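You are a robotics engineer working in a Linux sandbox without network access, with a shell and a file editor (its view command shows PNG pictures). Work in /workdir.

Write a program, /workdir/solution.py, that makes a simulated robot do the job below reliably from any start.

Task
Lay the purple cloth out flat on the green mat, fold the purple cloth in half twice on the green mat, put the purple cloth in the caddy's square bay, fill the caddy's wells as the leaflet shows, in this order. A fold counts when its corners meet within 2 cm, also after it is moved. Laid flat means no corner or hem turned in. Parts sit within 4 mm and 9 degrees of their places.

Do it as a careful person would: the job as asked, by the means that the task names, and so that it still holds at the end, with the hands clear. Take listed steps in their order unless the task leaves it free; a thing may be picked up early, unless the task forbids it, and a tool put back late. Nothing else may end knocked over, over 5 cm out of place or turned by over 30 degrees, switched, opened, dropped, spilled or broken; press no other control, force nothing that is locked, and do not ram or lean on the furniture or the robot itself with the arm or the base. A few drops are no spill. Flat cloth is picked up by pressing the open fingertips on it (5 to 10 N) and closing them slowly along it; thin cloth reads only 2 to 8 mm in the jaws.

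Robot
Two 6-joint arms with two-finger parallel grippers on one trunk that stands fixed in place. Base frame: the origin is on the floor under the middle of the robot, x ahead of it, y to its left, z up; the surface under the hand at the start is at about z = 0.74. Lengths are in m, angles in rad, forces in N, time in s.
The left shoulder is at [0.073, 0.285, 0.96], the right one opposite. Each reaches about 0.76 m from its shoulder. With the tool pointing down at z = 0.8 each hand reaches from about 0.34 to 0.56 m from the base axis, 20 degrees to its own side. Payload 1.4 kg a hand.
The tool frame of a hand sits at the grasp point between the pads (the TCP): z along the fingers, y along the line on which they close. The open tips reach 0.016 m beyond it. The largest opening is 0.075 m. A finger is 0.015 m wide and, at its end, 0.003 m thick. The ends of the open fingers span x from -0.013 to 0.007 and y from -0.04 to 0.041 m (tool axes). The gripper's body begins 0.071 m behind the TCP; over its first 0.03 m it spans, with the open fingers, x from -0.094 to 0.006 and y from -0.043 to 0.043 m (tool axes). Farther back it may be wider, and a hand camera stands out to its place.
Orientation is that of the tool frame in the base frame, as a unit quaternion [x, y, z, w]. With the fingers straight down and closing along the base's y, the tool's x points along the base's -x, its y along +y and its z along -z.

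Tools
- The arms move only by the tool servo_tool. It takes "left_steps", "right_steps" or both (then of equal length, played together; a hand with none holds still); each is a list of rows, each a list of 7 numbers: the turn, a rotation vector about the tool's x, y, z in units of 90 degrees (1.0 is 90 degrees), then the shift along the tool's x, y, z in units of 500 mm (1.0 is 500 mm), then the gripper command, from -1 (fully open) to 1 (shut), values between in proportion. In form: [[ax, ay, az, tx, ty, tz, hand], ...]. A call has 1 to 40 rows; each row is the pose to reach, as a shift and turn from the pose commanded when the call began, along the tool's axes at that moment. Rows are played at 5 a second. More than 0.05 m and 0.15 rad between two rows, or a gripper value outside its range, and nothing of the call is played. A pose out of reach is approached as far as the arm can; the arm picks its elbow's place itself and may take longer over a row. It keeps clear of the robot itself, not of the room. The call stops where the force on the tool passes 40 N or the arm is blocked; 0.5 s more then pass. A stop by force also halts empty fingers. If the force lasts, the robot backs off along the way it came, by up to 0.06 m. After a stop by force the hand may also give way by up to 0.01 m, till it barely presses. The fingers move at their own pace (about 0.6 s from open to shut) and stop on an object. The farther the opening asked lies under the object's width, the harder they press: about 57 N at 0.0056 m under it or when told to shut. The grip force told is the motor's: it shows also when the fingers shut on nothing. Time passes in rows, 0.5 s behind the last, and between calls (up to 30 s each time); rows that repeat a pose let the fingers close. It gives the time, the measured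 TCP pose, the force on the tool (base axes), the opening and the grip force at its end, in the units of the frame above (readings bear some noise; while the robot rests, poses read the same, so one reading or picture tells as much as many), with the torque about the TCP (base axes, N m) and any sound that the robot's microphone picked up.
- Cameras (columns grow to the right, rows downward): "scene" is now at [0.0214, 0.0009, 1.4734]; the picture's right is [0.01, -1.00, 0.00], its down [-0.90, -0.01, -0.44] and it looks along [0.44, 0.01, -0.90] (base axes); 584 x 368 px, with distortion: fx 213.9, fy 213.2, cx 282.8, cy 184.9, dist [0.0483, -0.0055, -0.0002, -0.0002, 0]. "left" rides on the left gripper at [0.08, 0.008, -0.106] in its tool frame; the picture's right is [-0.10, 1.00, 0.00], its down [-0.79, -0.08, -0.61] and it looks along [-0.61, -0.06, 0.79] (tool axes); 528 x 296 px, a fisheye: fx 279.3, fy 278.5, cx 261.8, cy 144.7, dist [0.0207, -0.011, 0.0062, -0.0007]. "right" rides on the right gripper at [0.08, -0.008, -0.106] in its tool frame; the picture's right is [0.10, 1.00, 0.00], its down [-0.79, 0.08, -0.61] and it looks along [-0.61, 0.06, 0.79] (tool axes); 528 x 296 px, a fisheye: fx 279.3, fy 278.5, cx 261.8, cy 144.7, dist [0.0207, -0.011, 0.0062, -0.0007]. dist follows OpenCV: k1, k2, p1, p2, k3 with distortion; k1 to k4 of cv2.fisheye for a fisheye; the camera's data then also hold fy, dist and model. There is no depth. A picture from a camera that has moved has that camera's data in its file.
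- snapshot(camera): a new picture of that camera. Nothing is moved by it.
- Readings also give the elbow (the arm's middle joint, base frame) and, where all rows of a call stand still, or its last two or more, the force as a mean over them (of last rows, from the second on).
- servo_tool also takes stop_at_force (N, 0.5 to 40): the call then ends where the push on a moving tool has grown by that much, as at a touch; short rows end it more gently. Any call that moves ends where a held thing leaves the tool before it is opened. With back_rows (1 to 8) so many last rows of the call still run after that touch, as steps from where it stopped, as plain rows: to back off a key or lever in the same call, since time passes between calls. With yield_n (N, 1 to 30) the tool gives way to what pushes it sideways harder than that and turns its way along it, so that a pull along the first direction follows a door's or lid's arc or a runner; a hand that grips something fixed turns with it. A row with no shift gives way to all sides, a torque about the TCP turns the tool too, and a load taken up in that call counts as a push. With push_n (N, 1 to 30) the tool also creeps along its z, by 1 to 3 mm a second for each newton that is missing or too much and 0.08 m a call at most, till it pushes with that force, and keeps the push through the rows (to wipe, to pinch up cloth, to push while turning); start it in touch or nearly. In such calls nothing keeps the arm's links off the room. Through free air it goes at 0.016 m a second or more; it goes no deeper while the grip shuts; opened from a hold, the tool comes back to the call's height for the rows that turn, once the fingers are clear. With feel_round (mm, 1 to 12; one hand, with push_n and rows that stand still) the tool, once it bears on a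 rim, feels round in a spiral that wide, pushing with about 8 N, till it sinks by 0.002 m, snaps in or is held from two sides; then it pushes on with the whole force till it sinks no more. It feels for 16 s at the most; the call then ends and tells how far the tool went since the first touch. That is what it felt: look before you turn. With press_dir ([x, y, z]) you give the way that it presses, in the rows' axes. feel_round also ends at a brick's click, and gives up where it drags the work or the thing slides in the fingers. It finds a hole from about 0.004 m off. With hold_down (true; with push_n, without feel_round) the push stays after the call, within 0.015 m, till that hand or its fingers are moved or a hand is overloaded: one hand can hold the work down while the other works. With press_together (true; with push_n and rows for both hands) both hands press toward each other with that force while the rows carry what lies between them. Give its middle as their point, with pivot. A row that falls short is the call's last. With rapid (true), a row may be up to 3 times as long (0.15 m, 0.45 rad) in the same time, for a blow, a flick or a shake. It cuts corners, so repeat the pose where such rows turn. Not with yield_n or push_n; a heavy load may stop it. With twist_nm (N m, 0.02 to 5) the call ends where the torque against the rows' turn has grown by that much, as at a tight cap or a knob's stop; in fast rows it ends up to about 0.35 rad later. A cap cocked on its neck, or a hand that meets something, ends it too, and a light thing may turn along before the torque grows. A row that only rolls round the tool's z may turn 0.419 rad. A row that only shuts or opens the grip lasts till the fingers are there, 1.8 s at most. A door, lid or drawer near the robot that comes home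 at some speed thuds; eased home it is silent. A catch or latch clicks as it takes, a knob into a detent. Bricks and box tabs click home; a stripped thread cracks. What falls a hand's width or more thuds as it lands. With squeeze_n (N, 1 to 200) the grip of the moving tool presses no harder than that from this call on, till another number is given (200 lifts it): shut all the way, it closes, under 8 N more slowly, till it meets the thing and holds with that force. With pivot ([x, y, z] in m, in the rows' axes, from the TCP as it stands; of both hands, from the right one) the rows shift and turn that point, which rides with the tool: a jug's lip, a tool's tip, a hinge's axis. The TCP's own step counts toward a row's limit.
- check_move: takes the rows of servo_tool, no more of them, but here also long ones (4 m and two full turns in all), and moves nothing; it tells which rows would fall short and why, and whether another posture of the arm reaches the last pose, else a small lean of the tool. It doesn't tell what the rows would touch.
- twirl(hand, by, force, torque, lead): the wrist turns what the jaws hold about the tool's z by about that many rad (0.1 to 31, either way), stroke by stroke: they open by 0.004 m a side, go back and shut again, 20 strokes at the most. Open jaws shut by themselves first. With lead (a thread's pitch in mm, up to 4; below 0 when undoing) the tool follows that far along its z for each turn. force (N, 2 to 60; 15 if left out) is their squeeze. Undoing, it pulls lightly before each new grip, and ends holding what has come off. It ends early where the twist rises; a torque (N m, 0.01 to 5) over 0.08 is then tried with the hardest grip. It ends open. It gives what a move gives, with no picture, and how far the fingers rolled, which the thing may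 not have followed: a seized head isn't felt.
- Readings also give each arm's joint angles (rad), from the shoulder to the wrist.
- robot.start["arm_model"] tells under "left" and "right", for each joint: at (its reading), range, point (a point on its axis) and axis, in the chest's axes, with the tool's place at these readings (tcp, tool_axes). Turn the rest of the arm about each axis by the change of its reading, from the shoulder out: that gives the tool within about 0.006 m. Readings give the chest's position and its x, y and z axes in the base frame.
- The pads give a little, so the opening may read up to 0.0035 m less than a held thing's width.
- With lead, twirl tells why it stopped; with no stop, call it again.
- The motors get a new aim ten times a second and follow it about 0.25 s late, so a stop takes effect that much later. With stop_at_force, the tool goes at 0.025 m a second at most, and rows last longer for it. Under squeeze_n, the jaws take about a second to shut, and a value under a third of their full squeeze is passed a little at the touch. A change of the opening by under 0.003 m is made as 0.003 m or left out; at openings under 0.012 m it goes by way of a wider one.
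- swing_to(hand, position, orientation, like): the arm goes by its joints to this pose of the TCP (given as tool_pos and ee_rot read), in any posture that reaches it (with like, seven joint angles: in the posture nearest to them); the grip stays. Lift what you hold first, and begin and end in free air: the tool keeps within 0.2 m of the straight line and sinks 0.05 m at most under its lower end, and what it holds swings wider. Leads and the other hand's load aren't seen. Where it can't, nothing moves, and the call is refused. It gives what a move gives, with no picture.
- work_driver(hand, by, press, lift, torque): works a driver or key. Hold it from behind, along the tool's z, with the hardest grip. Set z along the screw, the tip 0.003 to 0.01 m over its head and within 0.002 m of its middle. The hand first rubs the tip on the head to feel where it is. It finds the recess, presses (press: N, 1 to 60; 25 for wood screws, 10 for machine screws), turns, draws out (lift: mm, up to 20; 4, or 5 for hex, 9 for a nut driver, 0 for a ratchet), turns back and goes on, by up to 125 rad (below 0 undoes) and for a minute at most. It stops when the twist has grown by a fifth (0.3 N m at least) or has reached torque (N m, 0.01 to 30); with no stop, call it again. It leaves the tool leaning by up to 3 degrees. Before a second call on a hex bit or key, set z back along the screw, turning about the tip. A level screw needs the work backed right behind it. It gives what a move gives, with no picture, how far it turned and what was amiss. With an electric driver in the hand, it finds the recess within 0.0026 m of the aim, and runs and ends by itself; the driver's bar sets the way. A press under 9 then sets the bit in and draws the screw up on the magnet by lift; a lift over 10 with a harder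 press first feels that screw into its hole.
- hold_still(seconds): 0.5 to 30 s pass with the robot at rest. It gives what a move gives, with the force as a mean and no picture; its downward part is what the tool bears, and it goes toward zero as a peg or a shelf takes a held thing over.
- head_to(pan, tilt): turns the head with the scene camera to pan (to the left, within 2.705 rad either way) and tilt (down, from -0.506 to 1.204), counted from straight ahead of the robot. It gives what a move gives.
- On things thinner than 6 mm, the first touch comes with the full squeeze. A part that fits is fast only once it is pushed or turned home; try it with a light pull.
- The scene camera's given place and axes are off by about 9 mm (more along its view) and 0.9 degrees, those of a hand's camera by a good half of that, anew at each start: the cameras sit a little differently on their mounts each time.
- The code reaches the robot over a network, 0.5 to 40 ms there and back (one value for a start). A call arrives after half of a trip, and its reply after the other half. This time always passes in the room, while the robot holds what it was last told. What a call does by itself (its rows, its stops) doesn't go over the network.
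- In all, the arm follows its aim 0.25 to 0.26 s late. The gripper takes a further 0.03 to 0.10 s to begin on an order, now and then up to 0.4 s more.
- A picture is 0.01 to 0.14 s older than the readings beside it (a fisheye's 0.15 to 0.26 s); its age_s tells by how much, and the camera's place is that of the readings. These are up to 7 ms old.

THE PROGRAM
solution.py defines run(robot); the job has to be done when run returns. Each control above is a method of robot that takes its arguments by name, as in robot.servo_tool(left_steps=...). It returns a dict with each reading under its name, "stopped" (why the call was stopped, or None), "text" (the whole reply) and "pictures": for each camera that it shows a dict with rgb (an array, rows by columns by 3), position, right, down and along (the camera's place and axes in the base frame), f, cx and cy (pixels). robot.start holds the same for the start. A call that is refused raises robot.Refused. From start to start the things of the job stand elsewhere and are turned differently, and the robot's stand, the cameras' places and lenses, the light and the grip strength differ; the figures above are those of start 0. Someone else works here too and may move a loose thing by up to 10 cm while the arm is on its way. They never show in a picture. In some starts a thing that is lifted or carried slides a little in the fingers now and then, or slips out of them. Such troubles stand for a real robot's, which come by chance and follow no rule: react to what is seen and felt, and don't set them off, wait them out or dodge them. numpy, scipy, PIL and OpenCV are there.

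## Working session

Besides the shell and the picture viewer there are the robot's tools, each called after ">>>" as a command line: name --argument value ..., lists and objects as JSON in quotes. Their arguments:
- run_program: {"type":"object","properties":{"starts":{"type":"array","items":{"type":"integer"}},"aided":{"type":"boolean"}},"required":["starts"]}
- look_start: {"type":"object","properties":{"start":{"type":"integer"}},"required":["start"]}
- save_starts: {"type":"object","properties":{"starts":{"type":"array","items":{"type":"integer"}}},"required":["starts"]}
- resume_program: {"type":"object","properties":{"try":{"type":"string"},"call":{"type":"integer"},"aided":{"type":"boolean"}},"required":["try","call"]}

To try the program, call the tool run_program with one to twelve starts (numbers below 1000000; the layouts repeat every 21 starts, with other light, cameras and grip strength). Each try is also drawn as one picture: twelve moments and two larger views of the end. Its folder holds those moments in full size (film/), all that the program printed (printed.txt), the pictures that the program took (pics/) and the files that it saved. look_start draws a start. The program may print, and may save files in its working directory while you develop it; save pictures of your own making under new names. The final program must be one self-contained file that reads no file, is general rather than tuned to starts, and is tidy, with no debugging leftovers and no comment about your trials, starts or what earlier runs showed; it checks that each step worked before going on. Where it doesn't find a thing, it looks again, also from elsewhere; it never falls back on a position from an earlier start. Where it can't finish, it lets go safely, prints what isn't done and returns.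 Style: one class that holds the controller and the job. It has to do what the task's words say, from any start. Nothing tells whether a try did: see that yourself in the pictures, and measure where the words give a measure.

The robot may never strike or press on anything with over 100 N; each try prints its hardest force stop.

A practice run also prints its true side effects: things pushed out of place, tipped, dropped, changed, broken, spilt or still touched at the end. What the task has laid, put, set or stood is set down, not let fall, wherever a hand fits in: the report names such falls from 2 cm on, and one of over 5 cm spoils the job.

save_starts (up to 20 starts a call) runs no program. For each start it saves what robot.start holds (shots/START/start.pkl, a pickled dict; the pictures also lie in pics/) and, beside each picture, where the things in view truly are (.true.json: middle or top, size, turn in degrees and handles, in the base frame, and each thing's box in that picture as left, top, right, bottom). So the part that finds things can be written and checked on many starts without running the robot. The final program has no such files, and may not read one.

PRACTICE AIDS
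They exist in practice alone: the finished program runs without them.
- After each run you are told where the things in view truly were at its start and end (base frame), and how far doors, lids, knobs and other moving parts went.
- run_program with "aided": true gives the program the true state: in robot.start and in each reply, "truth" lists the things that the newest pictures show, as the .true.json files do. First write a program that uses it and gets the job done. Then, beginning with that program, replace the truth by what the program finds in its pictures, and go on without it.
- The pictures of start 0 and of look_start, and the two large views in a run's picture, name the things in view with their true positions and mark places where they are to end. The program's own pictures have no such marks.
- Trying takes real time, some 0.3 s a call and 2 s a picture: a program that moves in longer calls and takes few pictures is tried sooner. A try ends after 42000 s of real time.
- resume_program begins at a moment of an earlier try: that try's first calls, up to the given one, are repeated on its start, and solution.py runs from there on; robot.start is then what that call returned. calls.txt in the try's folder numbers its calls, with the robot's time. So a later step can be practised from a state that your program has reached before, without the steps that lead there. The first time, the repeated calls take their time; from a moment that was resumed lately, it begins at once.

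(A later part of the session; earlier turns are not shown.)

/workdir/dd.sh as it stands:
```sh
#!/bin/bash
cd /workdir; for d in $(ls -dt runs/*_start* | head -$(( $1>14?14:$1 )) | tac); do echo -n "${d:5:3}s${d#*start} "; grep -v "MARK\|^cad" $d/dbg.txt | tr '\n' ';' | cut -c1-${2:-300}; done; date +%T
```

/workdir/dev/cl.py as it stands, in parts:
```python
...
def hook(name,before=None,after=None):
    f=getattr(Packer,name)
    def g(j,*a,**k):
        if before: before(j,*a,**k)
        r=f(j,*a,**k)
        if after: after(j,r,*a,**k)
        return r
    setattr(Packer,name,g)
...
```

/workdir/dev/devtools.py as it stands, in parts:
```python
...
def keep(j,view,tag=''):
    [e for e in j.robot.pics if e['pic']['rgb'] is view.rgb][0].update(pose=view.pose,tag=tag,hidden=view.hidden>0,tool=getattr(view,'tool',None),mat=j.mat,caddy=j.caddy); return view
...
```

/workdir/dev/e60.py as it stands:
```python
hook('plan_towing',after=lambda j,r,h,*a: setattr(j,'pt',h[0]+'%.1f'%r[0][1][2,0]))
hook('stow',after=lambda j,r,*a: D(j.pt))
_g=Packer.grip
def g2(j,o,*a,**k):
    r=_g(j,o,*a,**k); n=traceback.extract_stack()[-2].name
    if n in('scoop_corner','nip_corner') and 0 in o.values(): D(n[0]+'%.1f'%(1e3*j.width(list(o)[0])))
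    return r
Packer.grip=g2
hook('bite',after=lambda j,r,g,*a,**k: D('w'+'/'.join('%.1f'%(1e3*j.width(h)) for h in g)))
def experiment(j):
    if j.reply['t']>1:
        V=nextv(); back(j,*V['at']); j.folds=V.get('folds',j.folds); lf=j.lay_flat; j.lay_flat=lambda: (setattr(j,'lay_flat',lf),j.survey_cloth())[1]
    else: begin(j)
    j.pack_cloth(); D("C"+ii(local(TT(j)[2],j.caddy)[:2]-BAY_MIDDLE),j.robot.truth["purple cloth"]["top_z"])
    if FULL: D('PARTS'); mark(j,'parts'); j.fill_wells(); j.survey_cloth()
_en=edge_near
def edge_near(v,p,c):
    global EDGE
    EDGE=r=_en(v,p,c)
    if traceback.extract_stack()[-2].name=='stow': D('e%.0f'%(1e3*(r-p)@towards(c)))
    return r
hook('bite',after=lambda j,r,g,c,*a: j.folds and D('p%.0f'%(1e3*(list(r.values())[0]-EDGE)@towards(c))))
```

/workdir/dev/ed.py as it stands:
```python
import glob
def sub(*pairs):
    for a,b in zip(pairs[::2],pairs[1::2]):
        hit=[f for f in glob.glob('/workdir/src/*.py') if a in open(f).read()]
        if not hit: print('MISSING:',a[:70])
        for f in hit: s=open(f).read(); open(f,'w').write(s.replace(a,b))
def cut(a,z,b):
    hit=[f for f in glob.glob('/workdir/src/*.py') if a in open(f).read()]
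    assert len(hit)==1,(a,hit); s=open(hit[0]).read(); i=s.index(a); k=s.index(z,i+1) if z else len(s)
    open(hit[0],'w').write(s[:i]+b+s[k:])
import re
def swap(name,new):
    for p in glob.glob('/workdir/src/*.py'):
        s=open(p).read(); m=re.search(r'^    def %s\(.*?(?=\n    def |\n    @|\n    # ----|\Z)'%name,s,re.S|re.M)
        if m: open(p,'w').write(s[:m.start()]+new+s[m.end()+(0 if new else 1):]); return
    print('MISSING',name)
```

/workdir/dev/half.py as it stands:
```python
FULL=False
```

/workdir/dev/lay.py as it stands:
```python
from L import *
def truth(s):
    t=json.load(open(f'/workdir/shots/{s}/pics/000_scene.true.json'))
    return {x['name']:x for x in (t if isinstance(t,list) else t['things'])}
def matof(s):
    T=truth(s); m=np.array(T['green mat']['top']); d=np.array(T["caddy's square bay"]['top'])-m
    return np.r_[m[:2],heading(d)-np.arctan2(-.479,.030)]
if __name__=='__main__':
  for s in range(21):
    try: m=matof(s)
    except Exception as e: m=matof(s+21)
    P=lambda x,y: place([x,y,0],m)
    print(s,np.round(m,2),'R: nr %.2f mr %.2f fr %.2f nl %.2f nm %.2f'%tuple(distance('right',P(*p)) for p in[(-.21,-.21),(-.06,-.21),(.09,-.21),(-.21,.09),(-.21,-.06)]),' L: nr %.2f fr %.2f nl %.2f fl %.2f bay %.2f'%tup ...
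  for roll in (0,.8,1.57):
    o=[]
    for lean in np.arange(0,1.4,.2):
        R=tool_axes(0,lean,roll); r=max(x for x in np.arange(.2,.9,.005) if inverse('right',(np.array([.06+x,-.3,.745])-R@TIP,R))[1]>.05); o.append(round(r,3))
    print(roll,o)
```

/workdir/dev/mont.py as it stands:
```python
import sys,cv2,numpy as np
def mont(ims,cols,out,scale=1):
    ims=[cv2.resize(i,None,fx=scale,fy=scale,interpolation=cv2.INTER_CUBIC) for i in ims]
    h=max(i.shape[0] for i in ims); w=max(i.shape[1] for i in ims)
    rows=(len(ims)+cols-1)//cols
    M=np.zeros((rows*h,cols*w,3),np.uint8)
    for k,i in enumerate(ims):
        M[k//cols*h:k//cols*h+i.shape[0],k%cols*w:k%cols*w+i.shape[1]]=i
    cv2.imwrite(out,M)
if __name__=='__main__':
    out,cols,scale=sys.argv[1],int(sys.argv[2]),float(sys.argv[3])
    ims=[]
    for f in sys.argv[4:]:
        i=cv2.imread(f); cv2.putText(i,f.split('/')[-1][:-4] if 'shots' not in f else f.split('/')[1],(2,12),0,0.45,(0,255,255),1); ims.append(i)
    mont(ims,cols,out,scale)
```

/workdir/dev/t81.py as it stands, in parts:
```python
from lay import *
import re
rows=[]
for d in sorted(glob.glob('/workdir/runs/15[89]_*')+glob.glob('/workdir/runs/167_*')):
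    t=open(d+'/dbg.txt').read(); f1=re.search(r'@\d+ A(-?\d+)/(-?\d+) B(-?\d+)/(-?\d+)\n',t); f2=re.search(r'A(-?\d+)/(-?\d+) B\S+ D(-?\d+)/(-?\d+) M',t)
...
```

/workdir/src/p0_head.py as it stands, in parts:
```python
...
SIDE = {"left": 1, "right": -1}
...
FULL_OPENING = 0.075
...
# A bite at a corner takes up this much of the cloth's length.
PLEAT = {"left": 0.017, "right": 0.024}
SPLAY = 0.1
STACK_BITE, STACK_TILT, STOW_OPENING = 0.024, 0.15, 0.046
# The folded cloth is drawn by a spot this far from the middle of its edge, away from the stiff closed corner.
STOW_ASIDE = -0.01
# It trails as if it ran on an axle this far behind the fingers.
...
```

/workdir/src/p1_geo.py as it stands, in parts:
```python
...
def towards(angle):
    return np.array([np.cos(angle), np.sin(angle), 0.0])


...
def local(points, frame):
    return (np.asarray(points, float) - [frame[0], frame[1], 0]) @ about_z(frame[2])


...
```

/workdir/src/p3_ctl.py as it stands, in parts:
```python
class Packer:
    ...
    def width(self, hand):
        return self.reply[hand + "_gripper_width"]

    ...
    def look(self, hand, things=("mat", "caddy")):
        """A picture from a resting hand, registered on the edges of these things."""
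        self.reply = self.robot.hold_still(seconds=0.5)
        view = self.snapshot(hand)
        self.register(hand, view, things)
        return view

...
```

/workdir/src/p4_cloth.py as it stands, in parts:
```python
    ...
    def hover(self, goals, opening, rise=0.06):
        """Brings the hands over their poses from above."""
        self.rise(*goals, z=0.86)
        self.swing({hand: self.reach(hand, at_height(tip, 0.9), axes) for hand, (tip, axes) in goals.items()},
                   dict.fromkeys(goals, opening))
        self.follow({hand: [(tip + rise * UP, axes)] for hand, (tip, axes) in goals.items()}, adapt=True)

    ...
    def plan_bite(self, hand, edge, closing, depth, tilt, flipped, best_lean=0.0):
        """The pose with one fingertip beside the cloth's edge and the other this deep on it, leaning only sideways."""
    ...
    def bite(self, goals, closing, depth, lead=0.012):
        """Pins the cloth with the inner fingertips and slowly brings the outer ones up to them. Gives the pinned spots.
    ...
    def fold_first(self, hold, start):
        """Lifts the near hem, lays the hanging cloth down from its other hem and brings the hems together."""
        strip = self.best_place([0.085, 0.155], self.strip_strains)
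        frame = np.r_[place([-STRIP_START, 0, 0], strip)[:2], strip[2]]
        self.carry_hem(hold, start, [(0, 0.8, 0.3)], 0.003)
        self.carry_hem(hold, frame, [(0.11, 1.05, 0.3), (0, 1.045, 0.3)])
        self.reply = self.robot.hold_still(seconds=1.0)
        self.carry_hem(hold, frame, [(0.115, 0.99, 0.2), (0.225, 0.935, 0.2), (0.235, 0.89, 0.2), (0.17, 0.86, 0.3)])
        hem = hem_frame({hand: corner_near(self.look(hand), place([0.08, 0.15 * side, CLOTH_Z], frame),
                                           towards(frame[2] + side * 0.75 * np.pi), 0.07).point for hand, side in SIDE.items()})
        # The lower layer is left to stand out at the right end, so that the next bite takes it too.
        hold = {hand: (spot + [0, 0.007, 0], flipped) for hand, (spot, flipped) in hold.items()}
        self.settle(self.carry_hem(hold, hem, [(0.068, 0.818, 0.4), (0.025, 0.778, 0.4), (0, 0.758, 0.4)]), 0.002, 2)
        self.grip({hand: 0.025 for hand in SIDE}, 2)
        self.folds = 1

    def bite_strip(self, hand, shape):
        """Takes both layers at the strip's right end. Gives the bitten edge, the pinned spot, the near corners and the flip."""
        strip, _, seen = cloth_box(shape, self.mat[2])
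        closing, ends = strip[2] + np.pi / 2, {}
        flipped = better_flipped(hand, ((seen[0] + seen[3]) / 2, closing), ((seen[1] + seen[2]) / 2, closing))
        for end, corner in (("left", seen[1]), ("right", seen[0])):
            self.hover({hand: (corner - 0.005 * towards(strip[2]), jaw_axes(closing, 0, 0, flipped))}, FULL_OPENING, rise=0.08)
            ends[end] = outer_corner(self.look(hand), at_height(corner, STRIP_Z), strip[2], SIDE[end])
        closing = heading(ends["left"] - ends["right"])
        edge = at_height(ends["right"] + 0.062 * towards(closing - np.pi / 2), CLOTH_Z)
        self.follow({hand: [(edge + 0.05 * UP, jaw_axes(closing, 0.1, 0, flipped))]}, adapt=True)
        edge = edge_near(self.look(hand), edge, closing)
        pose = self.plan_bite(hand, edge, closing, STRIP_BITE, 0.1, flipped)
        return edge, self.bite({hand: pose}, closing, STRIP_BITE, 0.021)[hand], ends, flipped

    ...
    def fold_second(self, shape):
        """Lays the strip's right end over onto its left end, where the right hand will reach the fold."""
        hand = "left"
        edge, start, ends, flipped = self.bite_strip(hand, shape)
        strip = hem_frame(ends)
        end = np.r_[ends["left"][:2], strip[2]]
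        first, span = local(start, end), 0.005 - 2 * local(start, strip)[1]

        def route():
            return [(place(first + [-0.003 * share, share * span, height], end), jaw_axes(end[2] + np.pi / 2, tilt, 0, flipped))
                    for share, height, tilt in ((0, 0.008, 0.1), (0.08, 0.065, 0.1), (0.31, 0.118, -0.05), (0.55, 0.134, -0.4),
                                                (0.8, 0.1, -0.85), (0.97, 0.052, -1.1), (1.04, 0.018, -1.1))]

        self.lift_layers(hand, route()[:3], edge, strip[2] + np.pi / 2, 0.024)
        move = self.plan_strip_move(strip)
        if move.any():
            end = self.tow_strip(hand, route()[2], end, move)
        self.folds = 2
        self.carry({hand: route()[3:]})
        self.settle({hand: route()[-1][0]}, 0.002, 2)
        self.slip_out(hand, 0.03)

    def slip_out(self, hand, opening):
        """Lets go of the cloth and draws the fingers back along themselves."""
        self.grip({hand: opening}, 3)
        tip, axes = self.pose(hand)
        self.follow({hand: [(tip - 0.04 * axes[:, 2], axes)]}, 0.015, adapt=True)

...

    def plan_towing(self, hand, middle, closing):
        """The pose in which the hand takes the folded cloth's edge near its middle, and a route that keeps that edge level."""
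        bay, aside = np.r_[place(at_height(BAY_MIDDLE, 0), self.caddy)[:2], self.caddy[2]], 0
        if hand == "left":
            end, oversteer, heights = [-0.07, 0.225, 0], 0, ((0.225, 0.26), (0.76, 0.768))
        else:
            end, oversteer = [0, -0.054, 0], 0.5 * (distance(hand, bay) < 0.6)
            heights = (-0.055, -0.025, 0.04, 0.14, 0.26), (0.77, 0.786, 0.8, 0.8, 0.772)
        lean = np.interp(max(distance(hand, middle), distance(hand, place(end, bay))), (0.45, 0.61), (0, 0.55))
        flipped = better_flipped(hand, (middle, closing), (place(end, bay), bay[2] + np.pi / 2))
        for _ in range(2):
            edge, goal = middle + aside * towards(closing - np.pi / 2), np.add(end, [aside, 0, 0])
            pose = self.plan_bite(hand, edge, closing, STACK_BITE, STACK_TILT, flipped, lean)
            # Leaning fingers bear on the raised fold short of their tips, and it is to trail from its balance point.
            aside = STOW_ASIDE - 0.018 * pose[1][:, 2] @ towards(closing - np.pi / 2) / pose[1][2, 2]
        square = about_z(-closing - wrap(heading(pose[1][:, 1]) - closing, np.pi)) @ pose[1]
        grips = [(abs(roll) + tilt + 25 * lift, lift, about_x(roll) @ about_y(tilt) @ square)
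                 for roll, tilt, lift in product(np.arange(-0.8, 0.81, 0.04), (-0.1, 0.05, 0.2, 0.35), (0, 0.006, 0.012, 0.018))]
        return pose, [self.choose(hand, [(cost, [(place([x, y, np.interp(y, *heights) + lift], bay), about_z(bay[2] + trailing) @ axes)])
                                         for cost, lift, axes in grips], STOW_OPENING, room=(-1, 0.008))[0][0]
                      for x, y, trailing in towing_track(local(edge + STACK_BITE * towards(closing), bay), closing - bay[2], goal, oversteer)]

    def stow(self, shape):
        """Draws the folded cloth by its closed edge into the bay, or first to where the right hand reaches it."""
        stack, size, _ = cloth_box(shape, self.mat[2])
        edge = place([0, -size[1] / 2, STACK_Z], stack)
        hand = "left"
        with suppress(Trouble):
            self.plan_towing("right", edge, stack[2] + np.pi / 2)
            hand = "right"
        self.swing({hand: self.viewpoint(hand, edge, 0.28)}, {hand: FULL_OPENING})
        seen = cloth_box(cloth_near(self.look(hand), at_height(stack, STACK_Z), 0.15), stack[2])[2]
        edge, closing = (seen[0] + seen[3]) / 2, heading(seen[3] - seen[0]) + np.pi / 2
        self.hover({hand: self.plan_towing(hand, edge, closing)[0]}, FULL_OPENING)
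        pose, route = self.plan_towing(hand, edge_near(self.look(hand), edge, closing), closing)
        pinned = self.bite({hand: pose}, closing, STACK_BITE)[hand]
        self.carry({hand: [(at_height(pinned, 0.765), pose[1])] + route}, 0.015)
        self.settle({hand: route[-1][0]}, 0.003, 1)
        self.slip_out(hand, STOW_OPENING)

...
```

```bash
cd /workdir && ./dd.sh 11 420
```

```text
173s159 n7.8;s2.7;@77 open 0.98 s279;w2.9/2.9;@108 A9/5 B3/3;w8.4;p28;@141 A11/28 B3/2 D-2/9 M30;e-7;w4.0;p25;r-0.2;@165 A20/26 B3/1 D0/-9 M40;C(-65 83) 0.788;
173s157 n3.3;s2.6;@77 open 0.99 s292;w3.0/3.3;@111 A2/17 B6/4;w5.9;p29;tow170(-24 -170)6deg;@149 A3/9 B4/7 D-2/8 M9;e-4;w7.6;p24;r-0.5;@172 A-1/9 B3/6 D-7/-1 M12;C(-62 77) 0.781;
173s153 n3.9;s2.7;@78 open 0.99 s284;w7.5/2.5;@109 A5/5 B7/3;w8.4;p28;@143 A10/16 B5/-1 D1/-6 M24;e-7;w5.1;p26;r-0.2;@166 A7/10 B3/1 D1/-26 M36;C(-89 82) 0.804;
173s150 n6.4;s2.8;@77 open 0.99 s289;w2.4/2.4;@112 A9/10 B6/3;w6.8;p29;tow155(-13 -148)5deg;@152 A15/9 B6/1 D4/-2 M17;e-1;!173  r:the arm is stretc;w7.4;p30;r-0.6;@185 A14/8 B6/1 D5/-8 M18;C(-112 55) 0.792;
173s156 !14  l:meet the robot's ;n4.8;s2.7;@76 open 1.0 s293;w2.9;@95 open 0.93 s271 NOTFLAT;w2.7/3.2;@126 A20/6 B14/1;w4.4;p29;tow173(-36 -163)3deg;@166 A4/5 B14/4 D14/8 M16;e-5;w8.0;p27;r-0.5;@190 A-1/1 B13/3 D7/-1 M14;C(-84 83) 0.779;
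173s155 WRONG alloy (-25 7) U;n6.1;s3.5;@78 open 0.99 s285;w2.4/2.1;@110 A1/15 B5/2;w7.7;p29;tow155(-27 -160)8deg;@149 A4/8 B4/6 D1/5 M9;e-2;w8.2;p25;r-0.5;@171 A-6/-7 B1/2 D-11/-10 M17;C(-76 81) 0.795;
173s154 n6.7;s2.8;!75  r:the arm can't tak;@81 open 1.0 s293;w2.7;@96 open 0.98 s286;w2.5/2.9;@127 A8/10 B3/0;w4.5;p29;tow138(-14 -131)-0deg;@166 A10/10 B3/-6 D-3/-11 M25;e-2;w4.3;p25;r-0.5;@191 A16/18 B0/-9 D-5/-20 M43;C(-65 90) 0.802;
173s151 n7.1;s2.7;@77 open 1.0 s291;w2.4/6.1;@109 A10/7 B6/3;w7.1;p28;tow143(-18 -137)-1deg;@146 A5/-6 B7/2 D4/2 M8;e-2;w8.5;p30;r-0.6;@172 A11/16 B6/-3 D1/0 M20;C(-75 71) 0.788;
173s152 n6.5;!58  r:meet the other ar;s2.9;@82 open 0.99 s286;w4.6/2.7;@114 A10/9 B10/5;w6.1;p28;tow160(3 -153)-0deg;@153 A35/16 B8/-3 D4/-4 M38;e-3;w4.5;p26;r-0.4;@177 A22/15 B6/-9 D-14/-11 M44;C(-49 90) 0.783;
173s160 n4.2;n2.8;@84 open 1.0 s289;w2.8/3.1;@113 A4/9 B6/7;w6.7;p29;@145 A1/5 B5/4 D2/-6 M11;e-3;w8.7;p25;r-0.4;@170 A0/4 B3/-1 D2/-8 M12;C(-59 84) 0.782;
173s158 n3.5;s2.7;@76 open 1.0 s295;w2.6/3.3;@108 A7/9 B6/7;w8.5;p30;tow40(-9 -37)3deg;@146 A3/14 B4/10 D7/16 M17;e-6;w6.1;p24;r-0.5;@169 A0/15 B6/10 D0/12 M15;C(-67 74) 0.78;
01:03:27
```

```bash
cd /workdir && cat dev/t75.py | head -20; cd dev; python3 t75.py '173_start159,173_start152,173_start154,173_start157' 'bite_strip,stow' 5 0.7
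```

```text
import sys,glob,pickle,cv2,numpy as np
from mont import *
ims=[]
for pat in sys.argv[1].split(','):
  for d in sorted(glob.glob('/workdir/runs/'+pat)):
    for e in pickle.load(open(d+'/log.pkl','rb')):
        if any(e.get('tag','').startswith(t) for t in sys.argv[2].split(',')):
            i=np.clip(e['pic']['rgb'][...,::-1]*1.3,0,255).astype(np.uint8).copy()
            if len(sys.argv)>5: x0,y0,x1,y1=map(int,sys.argv[5].split(',')); i=i[y0:y1,x0:x1].copy()
            cv2.putText(i,d.split('start')[1]+' '+e['tag'][:8]+' %d'%e['n'],(2,10),0,.35,(0,255,255)); ims.append(i)
mont(ims,int(sys.argv[3]),'/workdir/view/a.png',float(sys.argv[4]))
```

View /workdir/view/a.png

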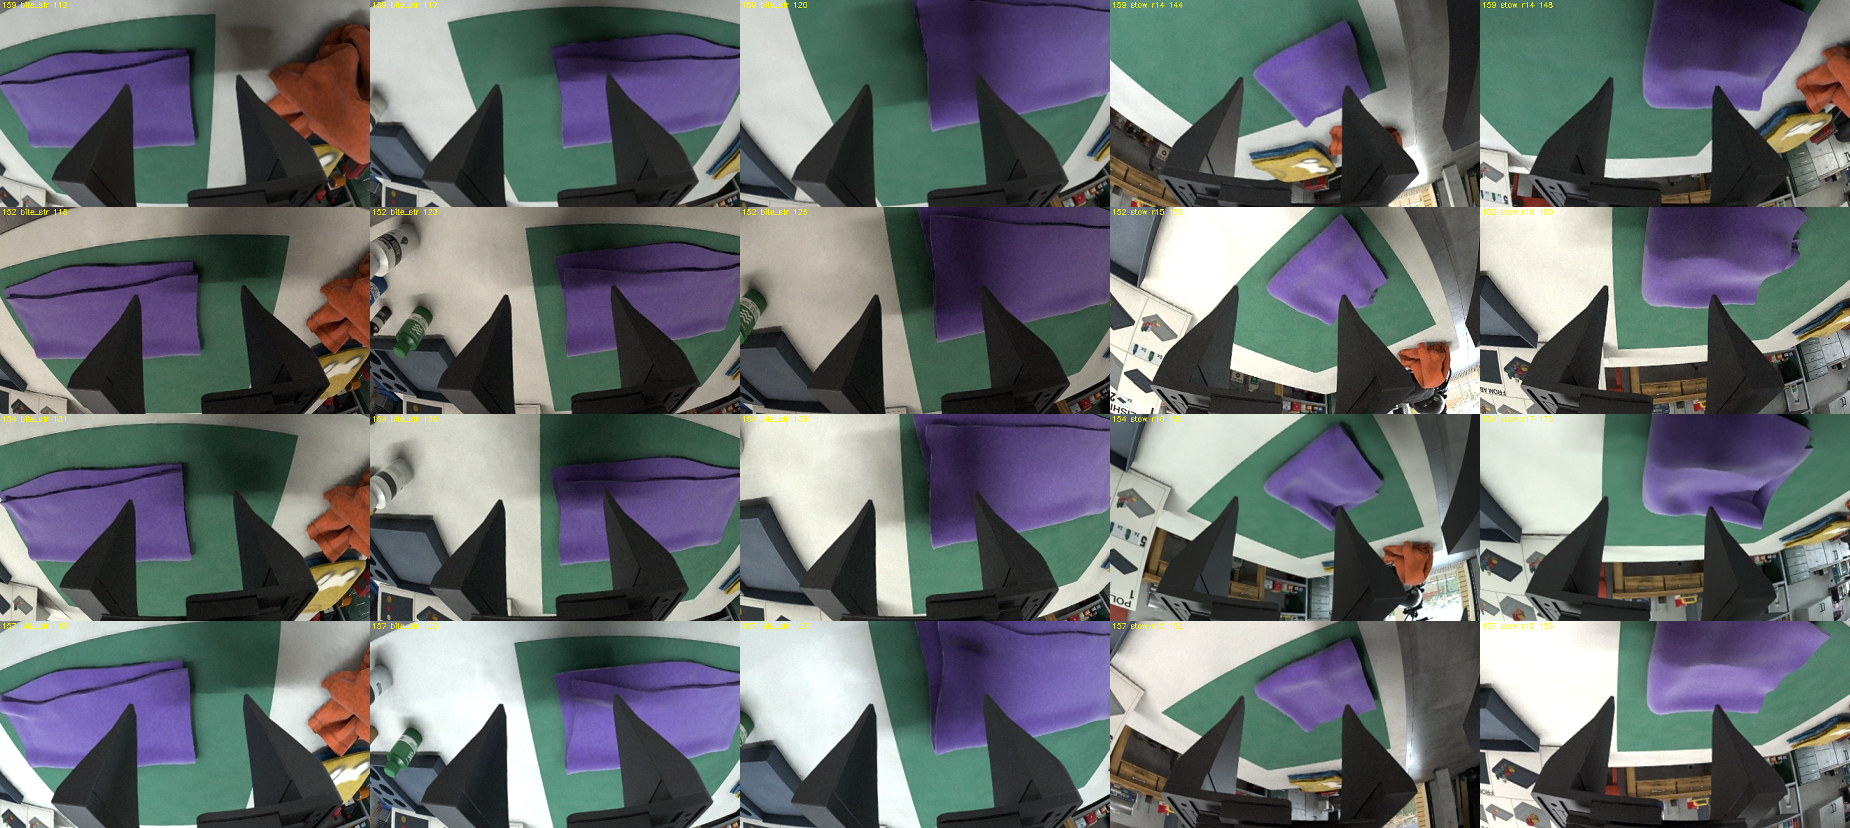

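```bash
cd /workdir && python3 - <<'E'
import sys; sys.path.insert(0,'dev')
from ed import *
sub('''        self.hover({hand: self.plan_towing(hand, edge, closing)[0]}, FULL_OPENING)
        pose, route = self.plan_towing(hand, edge_near(self.look(hand), edge, closing), closing)
        pinned = self.bite({hand: pose}, closing, STACK_BITE)[hand]''',
'''        depth = STACK_BITE
        for tries_left in (2, 1, 0):
            self.hover({hand: self.plan_towing(hand, edge, closing, depth)[0]}, FULL_OPENING)
            pose, route = self.plan_towing(hand, edge_near(self.look(hand), edge, closing), closing, depth)
            pinned = self.bite({hand: pose}, closing, depth)[hand]
            # Jaws that hold fewer or more than the four layers would draw them apart.
            if 0.0058 < self.width(hand) < 0.0105 or not tries_left:
                break
            depth += 0.005 * np.sign(0.008 - self.width(hand))
            self.slip_out(hand, 0.03)''',
'def plan_towing(self, hand, middle, closing):','def plan_towing(self, hand, middle, closing, depth=STACK_BITE):',
'pose = self.plan_bite(hand, edge, closing, STACK_BITE, STACK_TILT','pose = self.plan_bite(hand, edge, closing, depth, STACK_TILT',
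'local(edge + STACK_BITE * towards(closing), bay)','local(edge + depth * towards(closing), bay)',
'STACK_BITE, STACK_TILT, STOW_OPENING = 0.024,','STACK_BITE, STACK_TILT, STOW_OPENING = 0.027,',
'PLEAT = {"left": 0.017, "right": 0.024}','PLEAT = {"left": 0.012, "right": 0.018}',
'''        # The lower layer is left to stand out at the right end, so that the next bite takes it too.
        hold = {hand: (spot + [0, 0.007, 0], flipped)''','''        # The upper layer is laid to the left by half of what it gains as the inner one of the next fold.
        hold = {hand: (spot + [0, 0.0112 + 0.0012 * SIDE[hand], 0], flipped)''',
'0.005 - 2 * local(start, strip)[1]','0.0035 - 2 * local(start, strip)[1]')
E
./mk.sh dev/cl.py dev/pa.py dev/ca.py dev/half.py dev/e60.py
```

```text
UNDEFINED EDGE <lambda>
NO ATTR pt 2175
```

>>> run_program --starts '[152,153,154,159,161,162,163,164,165,166,167,168]' --aided true

```text
start 152: the program ran to its end; ended at 306 s after 196 calls; force stops 0; side effects: none; picture: runs/174_start152/film.png
truly, at the start (base frame, m): purple cloth middle [0.496, 0.03, 0.749], its own corners [[0.598, -0.005, 0.762], [0.313, 0.033, 0.766], [0.369, 0.036, 0.748], [0.652, 0.101, 0.743]], 43% lying open; green mat top [0.483, 0.324, 0.741], turned -77.0 degrees; caddy's square bay top [0.616, -0.136, 0.745], turned -77.0 degrees; wax tin middle [0.434, -0.325, 0.76], turned 78.0 degrees; chrome paste tin middle [0.519, -0.397, 0.76], turned 119.0 degrees; alloy polish bottle middle [0.332, -0.085, 0.782], turned -128.0 degrees; touch-up paint bottle middle [0.457, -0.171, 0.77], turned 120.0 degrees; visor spray bottle middle [0.402, -0.161, 0.785], turned -155.0 degrees; saddle soap bottle middle [0.453, -0.089, 0.78],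 turned -150.0 degrees; spoke brush middle [0.43, -0.229, 0.777], turned -91.0 degrees; caddy middle [0.63, -0.196, 0.755], turned -77.0 degrees
truly, at the end (base frame, m):

start 153: the program ran to its end; ended at 273 s after 168 calls; force stops 0; side effects: none; picture: runs/174_start153/film.png
truly, at the start (base frame, m): purple cloth middle [0.402, -0.211, 0.749], its own corners [[0.491, -0.272, 0.762], [0.225, -0.161, 0.766], [0.281, -0.172, 0.748], [0.571, -0.183, 0.743]], 43% lying open; green mat top [0.465, 0.076, 0.741], turned -92.0 degrees; caddy's square bay top [0.475, -0.403, 0.745], turned -92.0 degrees; wax tin middle [0.285, -0.437, 0.76], turned 117.0 degrees; chrome paste tin middle [0.298, -0.593, 0.76], turned 167.0 degrees; alloy polish bottle middle [0.216, -0.639, 0.782], turned -40.0 degrees; touch-up paint bottle middle [0.237, -0.309, 0.77], turned 69.0 degrees; visor spray bottle middle [0.25, -0.529, 0.785], turned 114.0 degrees; saddle soap bottle middle [0.312, -0.524, 0.78], turned -96.0 degrees; spoke brush middle [0.217, -0.38, 0.777], turned -76.0 degrees; caddy middle [0.473, -0.464, 0.755], turned -92.0 degrees; polishing kit leaflet middle [0.704, -0.385, 0.873], turned -90.0 degrees
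truly, at the end (base frame, m):

start 154: the program ran to its end; ended at 311 s after 195 calls; force stops 0; side effects: none; picture: runs/174_start154/film.png
truly, at the start (base frame, m): purple cloth middle [0.459, 0.081, 0.749], its own corners [[0.562, 0.047, 0.762], [0.276, 0.081, 0.766], [0.332, 0.086, 0.748], [0.614, 0.154, 0.743]], 43% lying open; green mat top [0.442, 0.375, 0.741], turned -77.0 degrees; caddy's square bay top [0.582, -0.084, 0.745], turned -77.0 degrees; wax tin middle [0.43, -0.119, 0.76], turned -78.0 degrees; chrome paste tin middle [0.496, -0.331, 0.76], turned -81.0 degrees; alloy polish bottle middle [0.392, -0.057, 0.782], turned 8.0 degrees; touch-up paint bottle middle [0.318, -0.111, 0.77], turned 51.0 degrees; visor spray bottle middle [0.422, -0.281, 0.785], turned -30.0 degrees; saddle soap bottle middle [0.37, -0.153, 0.78], turned 107.0 degrees; spoke brush middle [0.39, -0.361, 0.777], turned -106.0 degrees
truly, at the end (base frame, m):

start 159: the program ran to its end; ended at 278 s after 167 calls; force stops 0; side effects: none; picture: runs/174_start159/film.png
truly, at the start (base frame, m): purple cloth middle [0.425, -0.22, 0.749], its own corners [[0.515, -0.279, 0.762], [0.247, -0.174, 0.766], [0.303, -0.184, 0.748], [0.593, -0.188, 0.743]], 43% lying open; green mat top [0.481, 0.069, 0.741], turned -91.0 degrees; caddy's square bay top [0.502, -0.41, 0.745], turned -91.0 degrees; wax tin middle [0.354, -0.432, 0.76], turned -89.0 degrees; chrome paste tin middle [0.328, -0.62, 0.76], turned 100.0 degrees; alloy polish bottle middle [0.352, -0.337, 0.782], turned -26.0 degrees; touch-up paint bottle middle [0.353, -0.501, 0.77], turned -58.0 degrees; visor spray bottle middle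 [0.258, -0.597, 0.785], turned 107.0 degrees; saddle soap bottle middle [0.259, -0.447, 0.78], turned 88.0 degrees; spoke brush middle [0.245, -0.385, 0.777], turned -16.0 degrees; caddy middle [0.501, -0.471, 0.755], turned -91.0 degrees
truly, at the end (base frame, m):

start 161: the program ran to its end; ended at 296 s after 179 calls; force stops 0; side effects: none; picture: runs/174_start161/film.png
truly, at the start (base frame, m): purple cloth middle [0.511, 0.047, 0.749], its own corners [[0.604, -0.008, 0.762], [0.332, 0.086, 0.766], [0.388, 0.079, 0.748], [0.678, 0.085, 0.743]], 43% lying open; green mat top [0.557, 0.338, 0.741], turned -89.0 degrees; caddy's square bay top [0.596, -0.14, 0.745], turned -89.0 degrees; wax tin middle [0.418, -0.08, 0.76], turned -17.0 degrees; chrome paste tin middle [0.442, -0.241, 0.76], turned 85.0 degrees; alloy polish bottle middle [0.447, -0.323, 0.782], turned -72.0 degrees; touch-up paint bottle middle [0.341, -0.212, 0.77], turned 87.0 degrees; visor spray bottle middle [0.353, -0.359, 0.785], turned 80.0 degrees; saddle soap bottle middle [0.401, -0.165, 0.78], turned -20.0 degrees; spoke brush middle [0.331, -0.023, 0.777], turned 53.0 degrees; caddy middle [0.597, -0.201, 0.755], turned -89.0 degrees
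truly, at the end (base frame, m):

start 162: the program ran to its end; ended at 541 s after 297 calls; force stops 0; side effects: none; picture: runs/174_start162/film.png
truly, at the start (base frame, m): purple cloth middle [0.52, 0.054, 0.749], its own corners [[0.604, -0.013, 0.762], [0.348, 0.118, 0.766], [0.402, 0.103, 0.748], [0.69, 0.069, 0.743]], 43% lying open; green mat top [0.606, 0.336, 0.741], turned -97.0 degrees; caddy's square bay top [0.577, -0.143, 0.745], turned -97.0 degrees; wax tin middle [0.334, -0.17, 0.76], turned -175.0 degrees; chrome paste tin middle [0.393, -0.343, 0.76], turned -31.0 degrees; alloy polish bottle middle [0.401, -0.262, 0.782], turned 119.0 degrees; touch-up paint bottle middle [0.326, -0.303, 0.77], turned -99.0 degrees; visor spray bottle middle [0.313, -0.243, 0.785], turned 140.0 degrees; saddle soap bottle middle [0.358, -0.074, 0.78], turned 42.0 degrees; spoke brush middle [0.417, -0.145, 0.777], turned -44.0 degrees; caddy middle [0.57, -0.203, 0.755], turned -97.0 degrees
truly, at the end (base frame, m):

start 163: the program ran to its end; ended at 287 s after 175 calls; force stops 0; side effects: none; picture: runs/174_start163/film.png
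truly, at the start (base frame, m): purple cloth middle [0.491, -0.181, 0.749], its own corners [[0.589, -0.226, 0.762], [0.309, -0.16, 0.766], [0.366, -0.162, 0.748], [0.654, -0.126, 0.743]], 43% lying open; green mat top [0.507, 0.113, 0.741], turned -83.0 degrees; caddy's square bay top [0.595, -0.359, 0.745], turned -83.0 degrees; wax tin middle [0.443, -0.525, 0.76], turned 32.0 degrees; chrome paste tin middle [0.366, -0.461, 0.76], turned -83.0 degrees; alloy polish bottle middle [0.317, -0.226, 0.782], turned -176.0 degrees; touch-up paint bottle middle [0.447, -0.423, 0.77], turned -144.0 degrees; visor spray bottle middle [0.449, -0.604, 0.785], turned -143.0 degrees; saddle soap bottle middle [0.365, -0.397, 0.78], turned 143.0 degrees; spoke brush middle [0.441, -0.335, 0.777], turned 30.0 degrees
truly, at the end (base frame, m):

start 164: the program ran to its end; ended at 295 s after 181 calls; force stops 0; side effects: none; picture: runs/174_start164/film.png
truly, at the start (base frame, m): purple cloth middle [0.489, 0.094, 0.749], its own corners [[0.573, 0.027, 0.762], [0.317, 0.157, 0.766], [0.371, 0.142, 0.748], [0.659, 0.109, 0.743]], 43% lying open; green mat top [0.574, 0.376, 0.741], turned -97.0 degrees; caddy's square bay top [0.547, -0.103, 0.745], turned -97.0 degrees; wax tin middle [0.394, -0.046, 0.76], turned 115.0 degrees; chrome paste tin middle [0.305, -0.215, 0.76], turned 105.0 degrees; alloy polish bottle middle [0.362, -0.145, 0.782], turned 16.0 degrees; touch-up paint bottle middle [0.297, -0.124, 0.77], turned 53.0 degrees; visor spray bottle middle [0.376, -0.301, 0.785], turned -156.0 degrees; saddle soap bottle middle [0.306, -0.041, 0.78], turned -69.0 degrees; spoke brush middle [0.387, -0.24, 0.777], turned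 -69.0 degrees; caddy middle [0.54, -0.163, 0.755], turned -97.0 degrees
truly, at the end (base frame, m):

start 165: the program ran to its end; ended at 274 s after 164 calls; force stops 0; side effects: none; picture: runs/174_start165/film.png
truly, at the start (base frame, m): purple cloth middle [0.41, -0.176, 0.749], its own corners [[0.506, -0.225, 0.762], [0.229, -0.147, 0.766], [0.286, -0.151, 0.748], [0.575, -0.128, 0.743]], 43% lying open; green mat top [0.439, 0.117, 0.741], turned -85.0 degrees; caddy's square bay top [0.506, -0.357, 0.745], turned -85.0 degrees; wax tin middle [0.338, -0.324, 0.76], turned -78.0 degrees; chrome paste tin middle [0.366, -0.425, 0.76], turned -81.0 degrees; alloy polish bottle middle [0.303, -0.437, 0.782], turned -162.0 degrees; touch-up paint bottle middle [0.307, -0.499, 0.77], turned 20.0 degrees; visor spray bottle middle [0.368, -0.494, 0.785], turned -38.0 degrees; saddle soap bottle middle [0.232, -0.352, 0.78], turned 24.0 degrees; spoke brush middle [0.323, -0.565, 0.777], turned 166.0 degrees; caddy middle [0.511, -0.418, 0.755], turned -85.0 degrees
truly, at the end (base frame, m):

start 166: the program ran to its end; ended at 322 s after 196 calls; force stops 0; side effects: none; picture: runs/174_start166/film.png
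truly, at the start (base frame, m): purple cloth middle [0.477, 0.059, 0.749], its own corners [[0.584, 0.065, 0.762], [0.306, -0.009, 0.766], [0.357, 0.016, 0.748], [0.594, 0.184, 0.743]], 43% lying open; green mat top [0.352, 0.326, 0.741], turned -55.0 degrees; caddy's square bay top [0.651, -0.049, 0.745], turned -55.0 degrees; wax tin middle [0.549, -0.165, 0.76], turned -64.0 degrees; chrome paste tin middle [0.569, -0.356, 0.76], turned 127.0 degrees; alloy polish bottle middle [0.506, -0.255, 0.782], turned -2.0 degrees; touch-up paint bottle middle [0.423, -0.13, 0.77], turned 67.0 degrees; visor spray bottle middle [0.578, -0.227, 0.785], turned 84.0 degrees; saddle soap bottle middle [0.474, -0.201, 0.78], turned 53.0 degrees; spoke brush middle [0.474, -0.079, 0.777], turned 132.0 degrees
truly, at the end (base frame, m):

start 167: the program ran to its end; ended at 276 s after 163 calls; force stops 0; side effects: none; picture: runs/174_start167/film.png
truly, at the start (base frame, m): purple cloth middle [0.516, -0.191, 0.749], its own corners [[0.617, -0.229, 0.762], [0.333, -0.183, 0.766], [0.389, -0.181, 0.748], [0.674, -0.124, 0.743]], 43% lying open; green mat top [0.511, 0.104, 0.741], turned -79.0 degrees; caddy's square bay top [0.631, -0.36, 0.745], turned -79.0 degrees; wax tin middle [0.493, -0.434, 0.76], turned -71.0 degrees; chrome paste tin middle [0.487, -0.528, 0.76], turned -114.0 degrees; alloy polish bottle middle [0.471, -0.35, 0.782], turned 72.0 degrees; touch-up paint bottle middle [0.429, -0.458, 0.77], turned 133.0 degrees; visor spray bottle middle [0.402, -0.535, 0.785], turned 51.0 degrees; saddle soap bottle middle [0.359, -0.311, 0.78], turned 93.0 degrees; spoke brush middle [0.479, -0.604, 0.777], turned 114.0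 degrees
truly, at the end (base frame, m):

start 168: the program ran to its end; ended at 296 s after 176 calls; force stops 1, the hardest at 40 N; side effects: none; picture: runs/174_start168/film.png
truly, at the start (base frame, m): purple cloth middle [0.394, -0.103, 0.749], its own corners [[0.497, -0.137, 0.762], [0.211, -0.103, 0.766], [0.267, -0.099, 0.748], [0.549, -0.03, 0.743]], 43% lying open; green mat top [0.376, 0.191, 0.741], turned -77.0 degrees; caddy's square bay top [0.517, -0.268, 0.745], turned -77.0 degrees; wax tin middle [0.315, -0.39, 0.76], turned 96.0 degrees; chrome paste tin middle [0.383, -0.455, 0.76], turned -109.0 degrees; alloy polish bottle middle [0.378, -0.337, 0.782], turned -143.0 degrees; touch-up paint bottle middle [0.245, -0.412, 0.77], turned -130.0 degrees; visor spray bottle middle [0.303, -0.475, 0.785], turned 6.0 degrees; saddle soap bottle middle [0.279, -0.33, 0.78], turned 141.0 degrees; spoke brush middle [0.24, -0.201, 0.777], turned -31.0 degrees; caddy middle [0.531, -0.327, 0.755], turned -77.0 degrees
truly, at the end (base frame, m):
```

```bash
cd /workdir && ./dd.sh 12 420
```

```text
174s163 n3.3;s2.9;@79 open 1.0 s297;w2.4/2.9;@109 A-4/6 B4/25;w4.2;p32;tow40(-1 -31)1deg;@147 A-18/5 B4/23 D7/22 M30;e-7;w7.3;p27;r-0.3;@170 A-18/6 B8/18 D4/7 M29;C(-57 72) 0.781;
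174s152 n7.0;!56  r:meet the other ar;s2.9;@80 open 1.0 s295;w4.2/4.3;@114 A-3/9 B2/6;w7.0;p29;tow133(-1 -118)-6deg;@152 A15/18 B2/0 D6/-1 M23;e-10;w5.6;p29;e-5;w6.5;p33;r-0.4;@191 A2/17 B1/-2 D12/-14 M33;C(-87 76) 0.791;
174s153 n3.2;s3.4;@76 open 1.0 s286;w2.2/2.5;@108 A0/11 B4/8;w7.6;p28;@140 A1/2 B3/6 D7/11 M13;e-4;w8.3;p28;r-0.2;@163 A2/14 B0/-2 D0/2 M16;C(-88 63) 0.786;
174s165 n3.8;s2.7;@76 open 1.0 s284;w2.3/3.0;@106 A-2/12 B1/10;w4.6;p30;@135 A3/11 B1/1 D79/-68 M110;e-3;w8.4;p28;r-0.3;@159 A3/13 B-1/-2 D0/-1 M16;C(-74 69) 0.779;
174s159 n7.2;s2.7;@78 open 1.0 s292;w2.5/2.9;@109 A-1/14 B1/9;w4.6;p29;@139 A1/7 B1/-1 D1/1 M8;e-5;w8.4;p29;r-0.2;@162 A4/7 B4/-2 D6/-2 M9;C(-67 71) 0.783;
174s161 n6.6;s2.7;@77 open 0.99 s293;w2.8/2.8;@111 A-6/18 B0/7;w4.3;p28;tow160(-15 -152)3deg;@151 A-7/2 B0/6 D3/5 M10;e-7;w8.1;p29;r-0.5;@174 A-14/2 B-3/6 D-6/-2 M14;C(-68 76) 0.78;
174s164 n6.7;s3.0;@78 open 0.97 s287;w2.6/2.6;@110 A10/10 B-1/8;w7.0;p29;tow143(-27 -137)-0deg;@149 A2/14 B-2/9 D-1/14 M14;e-3;w7.8;p31;r-0.7;@176 A-5/3 B-3/-1 D-10/0 M10;C(-78 68) 0.781;
174s168 n4.2;s2.5;@75 open 0.97 s278;!87 2l force on tool passe;w2.2/3.2;@109 A1/10 B0/6;w6.0;p30;tow51(-1 -40)-1deg;@148 A7/9 B1/1 D4/0 M11;e-7;w7.5;p27;r-0.3;@171 A8/14 B2/0 D13/-6 M21;C(-88 65) 0.78;
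174s154 n6.4;s2.7;@76 open 0.99 s289;w6.2;!89  l:the arm can't tak;@94 open 0.98 s288;w2.4/2.2;@127 A7/10 B0/6;w8.3;p29;tow161(-7 -158)-0deg;@166 A0/1 B0/4 D-5/7 M9;e-5;w8.4;p28;r-0.4;@190 A0/12 B-2/-2 D-11/3 M14;C(-69 69) 0.781;
174s167 n3.1;s3.1;@75 open 1.0 s298;w2.2/8.1;@104 A3/16 B3/14;w5.0;p28;@135 A16/14 B1/12 D4/10 M21;e-9;w7.3;p27;r-0.5;@158 A7/19 B-2/10 D4/10 M20;C(-73 62) 0.779;
174s166 n7.6;s2.4;@75 open 1.0 s293;w3.6;@91 open 0.9 s261 NOTFLAT;w2.8/2.8;@126 A5/14 B10/12;w8.4;p29;tow173(-34 -166)2deg;@166 A-16/6 B9/14 D8/13 M26;e-8;w7.6;p28;r-0.5;@191 A-19/-4 B8/5 D2/1 M28;C(-70 83) 0.782;
174s162 n3.1;s2.6;@77 open 1.0 s295;w5.3/3.1;a corner of the cloth is not where it was expected;n4.6;s0.0;s0.0;s0.0;n2.4;n3.6;s0.0;s0.0;s2.6;!211 4r held thing left too;the cloth slipped out of the fingers;n3.8;s0.0;s0.0;s0.0;n3.1;!268 7r held thing left too;the cloth slipped out of the fingers;no free hem of the cloth is to be seen;no free hem of the cloth is to be seen;no free hem of the cloth is to be seen;no free hem of 
01:32:37
```

```bash
cd /workdir && python3 - <<'E'
import sys; sys.path.insert(0,'dev')
from ed import *
sub('ends["right"] + 0.062 * towards','ends["right"] + STRIP_GRIP * towards',
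'SPLAY = 0.1\n','SPLAY = 0.1\n# In the second fold, the fingers take the end of the strip this far from its corners.\nSTRIP_GRIP = 0.062\n')
E
sed -i "s/V=nextv(); back(j,\*V\['at'\]); j.folds/V=nextv(); globals().update(V.get('G',{})); back(j,*V['at']); j.folds/" dev/e60.py
cat >> dev/e60.py <<'E'
hook('slip_out',before=lambda j,h,*a: keep(j,j.look(h),'held'))
E
./mk.sh dev/cl.py dev/pa.py dev/ca.py dev/half.py dev/e60.py; echo 0 > dev/count.txt; echo "[dict(at=(r,n),folds=1,G=dict(STRIP_GRIP=.032)) for r,n in (('174_start163',109),('174_start152',114))]" > dev/variant.txt
```

```text
UNDEFINED EDGE <lambda>
NO ATTR pt 2177
```

>>> resume_program --try "174_start163" --call 109 --aided true

```text
start 163: the program ran to its end; ended at 331 s after 112 calls; force stops 0; side effects: none; picture: runs/175_start163/film.png
truly, at the start (base frame, m): purple cloth middle [0.491, -0.181, 0.749], its own corners [[0.589, -0.226, 0.762], [0.309, -0.16, 0.766], [0.366, -0.162, 0.748], [0.654, -0.126, 0.743]], 43% lying open; green mat top [0.507, 0.113, 0.741], turned -83.0 degrees; caddy's square bay top [0.595, -0.359, 0.745], turned -83.0 degrees; wax tin middle [0.443, -0.525, 0.76], turned 32.0 degrees; chrome paste tin middle [0.366, -0.461, 0.76], turned -83.0 degrees; alloy polish bottle middle [0.317, -0.226, 0.782], turned -176.0 degrees; touch-up paint bottle middle [0.447, -0.423, 0.77], turned -144.0 degrees; visor spray bottle middle [0.449, -0.604, 0.785], turned -143.0 degrees; saddle soap bottle middle [0.365, -0.397, 0.78], turned 143.0 degrees; spoke brush middle [0.441, -0.335, 0.777], turned 30.0 degrees
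truly, at the end (base frame, m):
```

>>> resume_program --try "174_start152" --call 114 --aided true

```text
start 152: the program ran to its end; ended at 295 s after 78 calls; force stops 0; side effects: none; picture: runs/176_start152/film.png
truly, at the start (base frame, m): purple cloth middle [0.496, 0.03, 0.749], its own corners [[0.598, -0.005, 0.762], [0.313, 0.033, 0.766], [0.369, 0.036, 0.748], [0.652, 0.101, 0.743]], 43% lying open; green mat top [0.483, 0.324, 0.741], turned -77.0 degrees; caddy's square bay top [0.616, -0.136, 0.745], turned -77.0 degrees; wax tin middle [0.434, -0.325, 0.76], turned 78.0 degrees; chrome paste tin middle [0.519, -0.397, 0.76], turned 119.0 degrees; alloy polish bottle middle [0.332, -0.085, 0.782], turned -128.0 degrees; touch-up paint bottle middle [0.457, -0.171, 0.77], turned 120.0 degrees; visor spray bottle middle [0.402, -0.161, 0.785], turned -155.0 degrees; saddle soap bottle middle [0.453, -0.089, 0.78], turned -150.0 degrees; spoke brush middle [0.43, -0.229, 0.777], turned -91.0 degrees; caddy middle [0.63, -0.196, 0.755], turned -77.0 degrees
truly, at the end (base frame, m):
```

```bash
cd /workdir && ./dd.sh 2 300; cd dev; python3 t75.py '175_*,176_*' 'left_beh,held,stow' 5 0.7
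```

```text
175s163 0;@2 A-4/6 B4/25;w8.4;p29;tow40(-9 -29)2deg;@42 A-4/-96 B3/26 D1/25 M122;e-5;w11.9;p31;e-1;w11.0;p24;e5;w8.4;p17;r-0.3;@107 A5/-109 B0/31 D11/32 M141;C(-85 37) 0.789;
176s152 1;@2 A-3/9 B2/6;w4.0;p28;tow133(-31 -118)3deg;@45 A-4/5 B2/7 D1/-2 M9;e-5;w7.6;p30;r-0.4;@73 A-3/2 B0/-1 D5/-14 M18;C(-76 83) 0.782;
02:08:25
```

View /workdir/view/a.png

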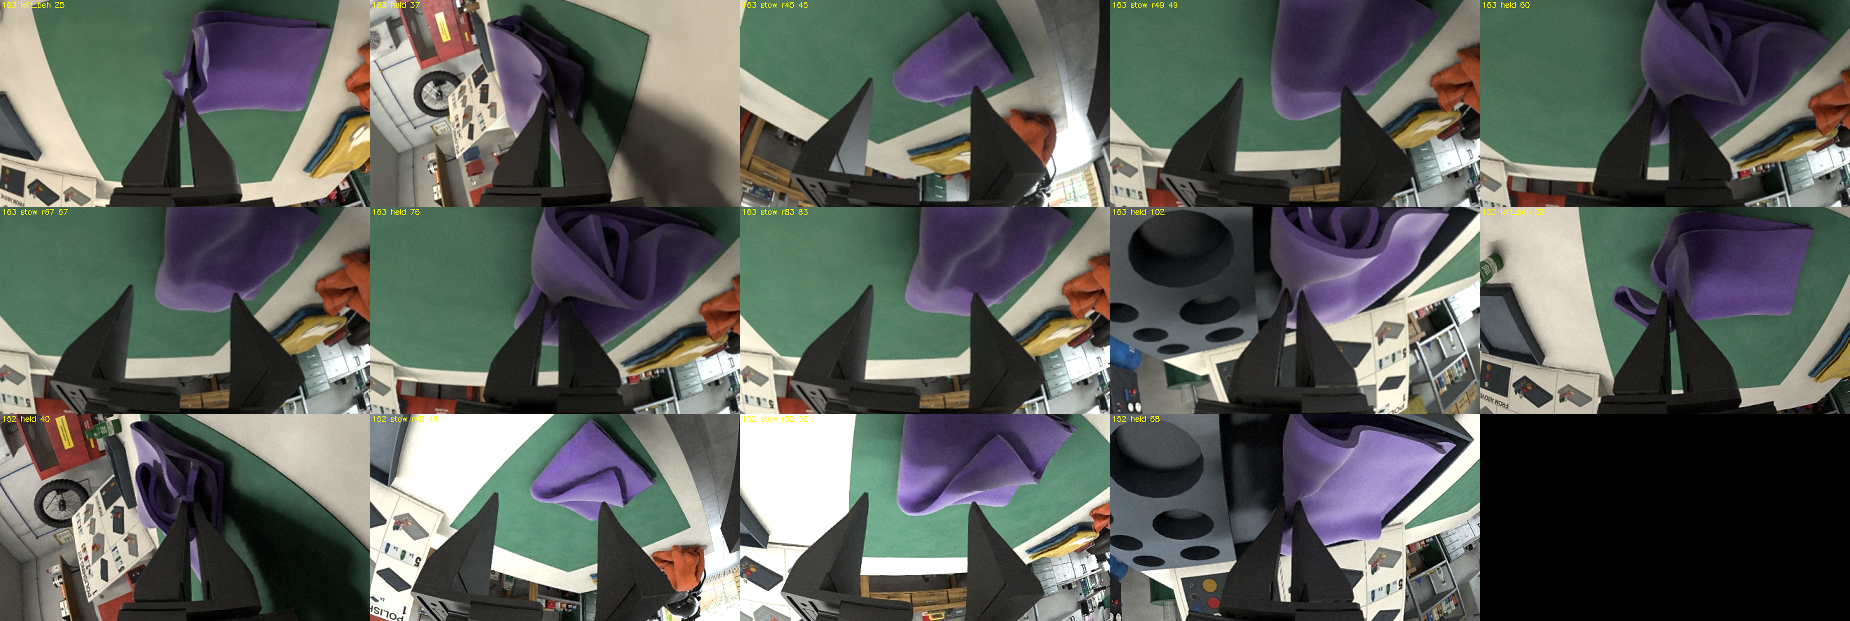

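```bash
cd /workdir/dev && sed -e "s#glob.glob('/workdir/runs/15\[89\]_\*')+glob.glob('/workdir/runs/167_\*')#[d for d in glob.glob('/workdir/runs/'+sys.argv[1]) if ' M' in open(d+'/dbg.txt').read()]#" -e "s/^import re/import re,sys/" t81.py > t83.py && python3 - <<'E'
s=open('t83.py').read()
s=s.replace("    u=int","    g=lambda m,y: 1e3*E[m&(np.abs(E[:,1]-y)<.02),0].mean(); out=['mid %.0f left %.0f bow %.0f CD %.0f AB %.0f'%(g(E[:,0]>.1,.15),g(E[:,0]>.1,.26),g(E[:,0]<.05,.15),1e3*np.linalg.norm(T2[2]-T2[3]),1e3*np.linalg.norm(T2[0]-T2[1])),out[-1]]\n    u=int")
open('t83.py','w').write(s)
E
python3 t83.py '17[234]_*'
```

```text
Traceback (most recent call last):
  File "/workdir/dev/t83.py", line 17, in <module>
    g=lambda m,y: 1e3*E[m&(np.abs(E[:,1]-y)<.02),0].mean(); out=['mid %.0f left %.0f bow %.0f CD %.0f AB %.0f'%(g(E[:,0]>.1,.15),g(E[:,0]>.1,.26),g(E[:,0]<.05,.15),1e3*np.linalg.norm(T2[2]-T2[3]),1e3*np.linalg.norm(T2[0]-T2[1])),out[-1]]
                                                                                                                                                                                                                                     ~~~^^^^
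IndexError: list index out of range
```

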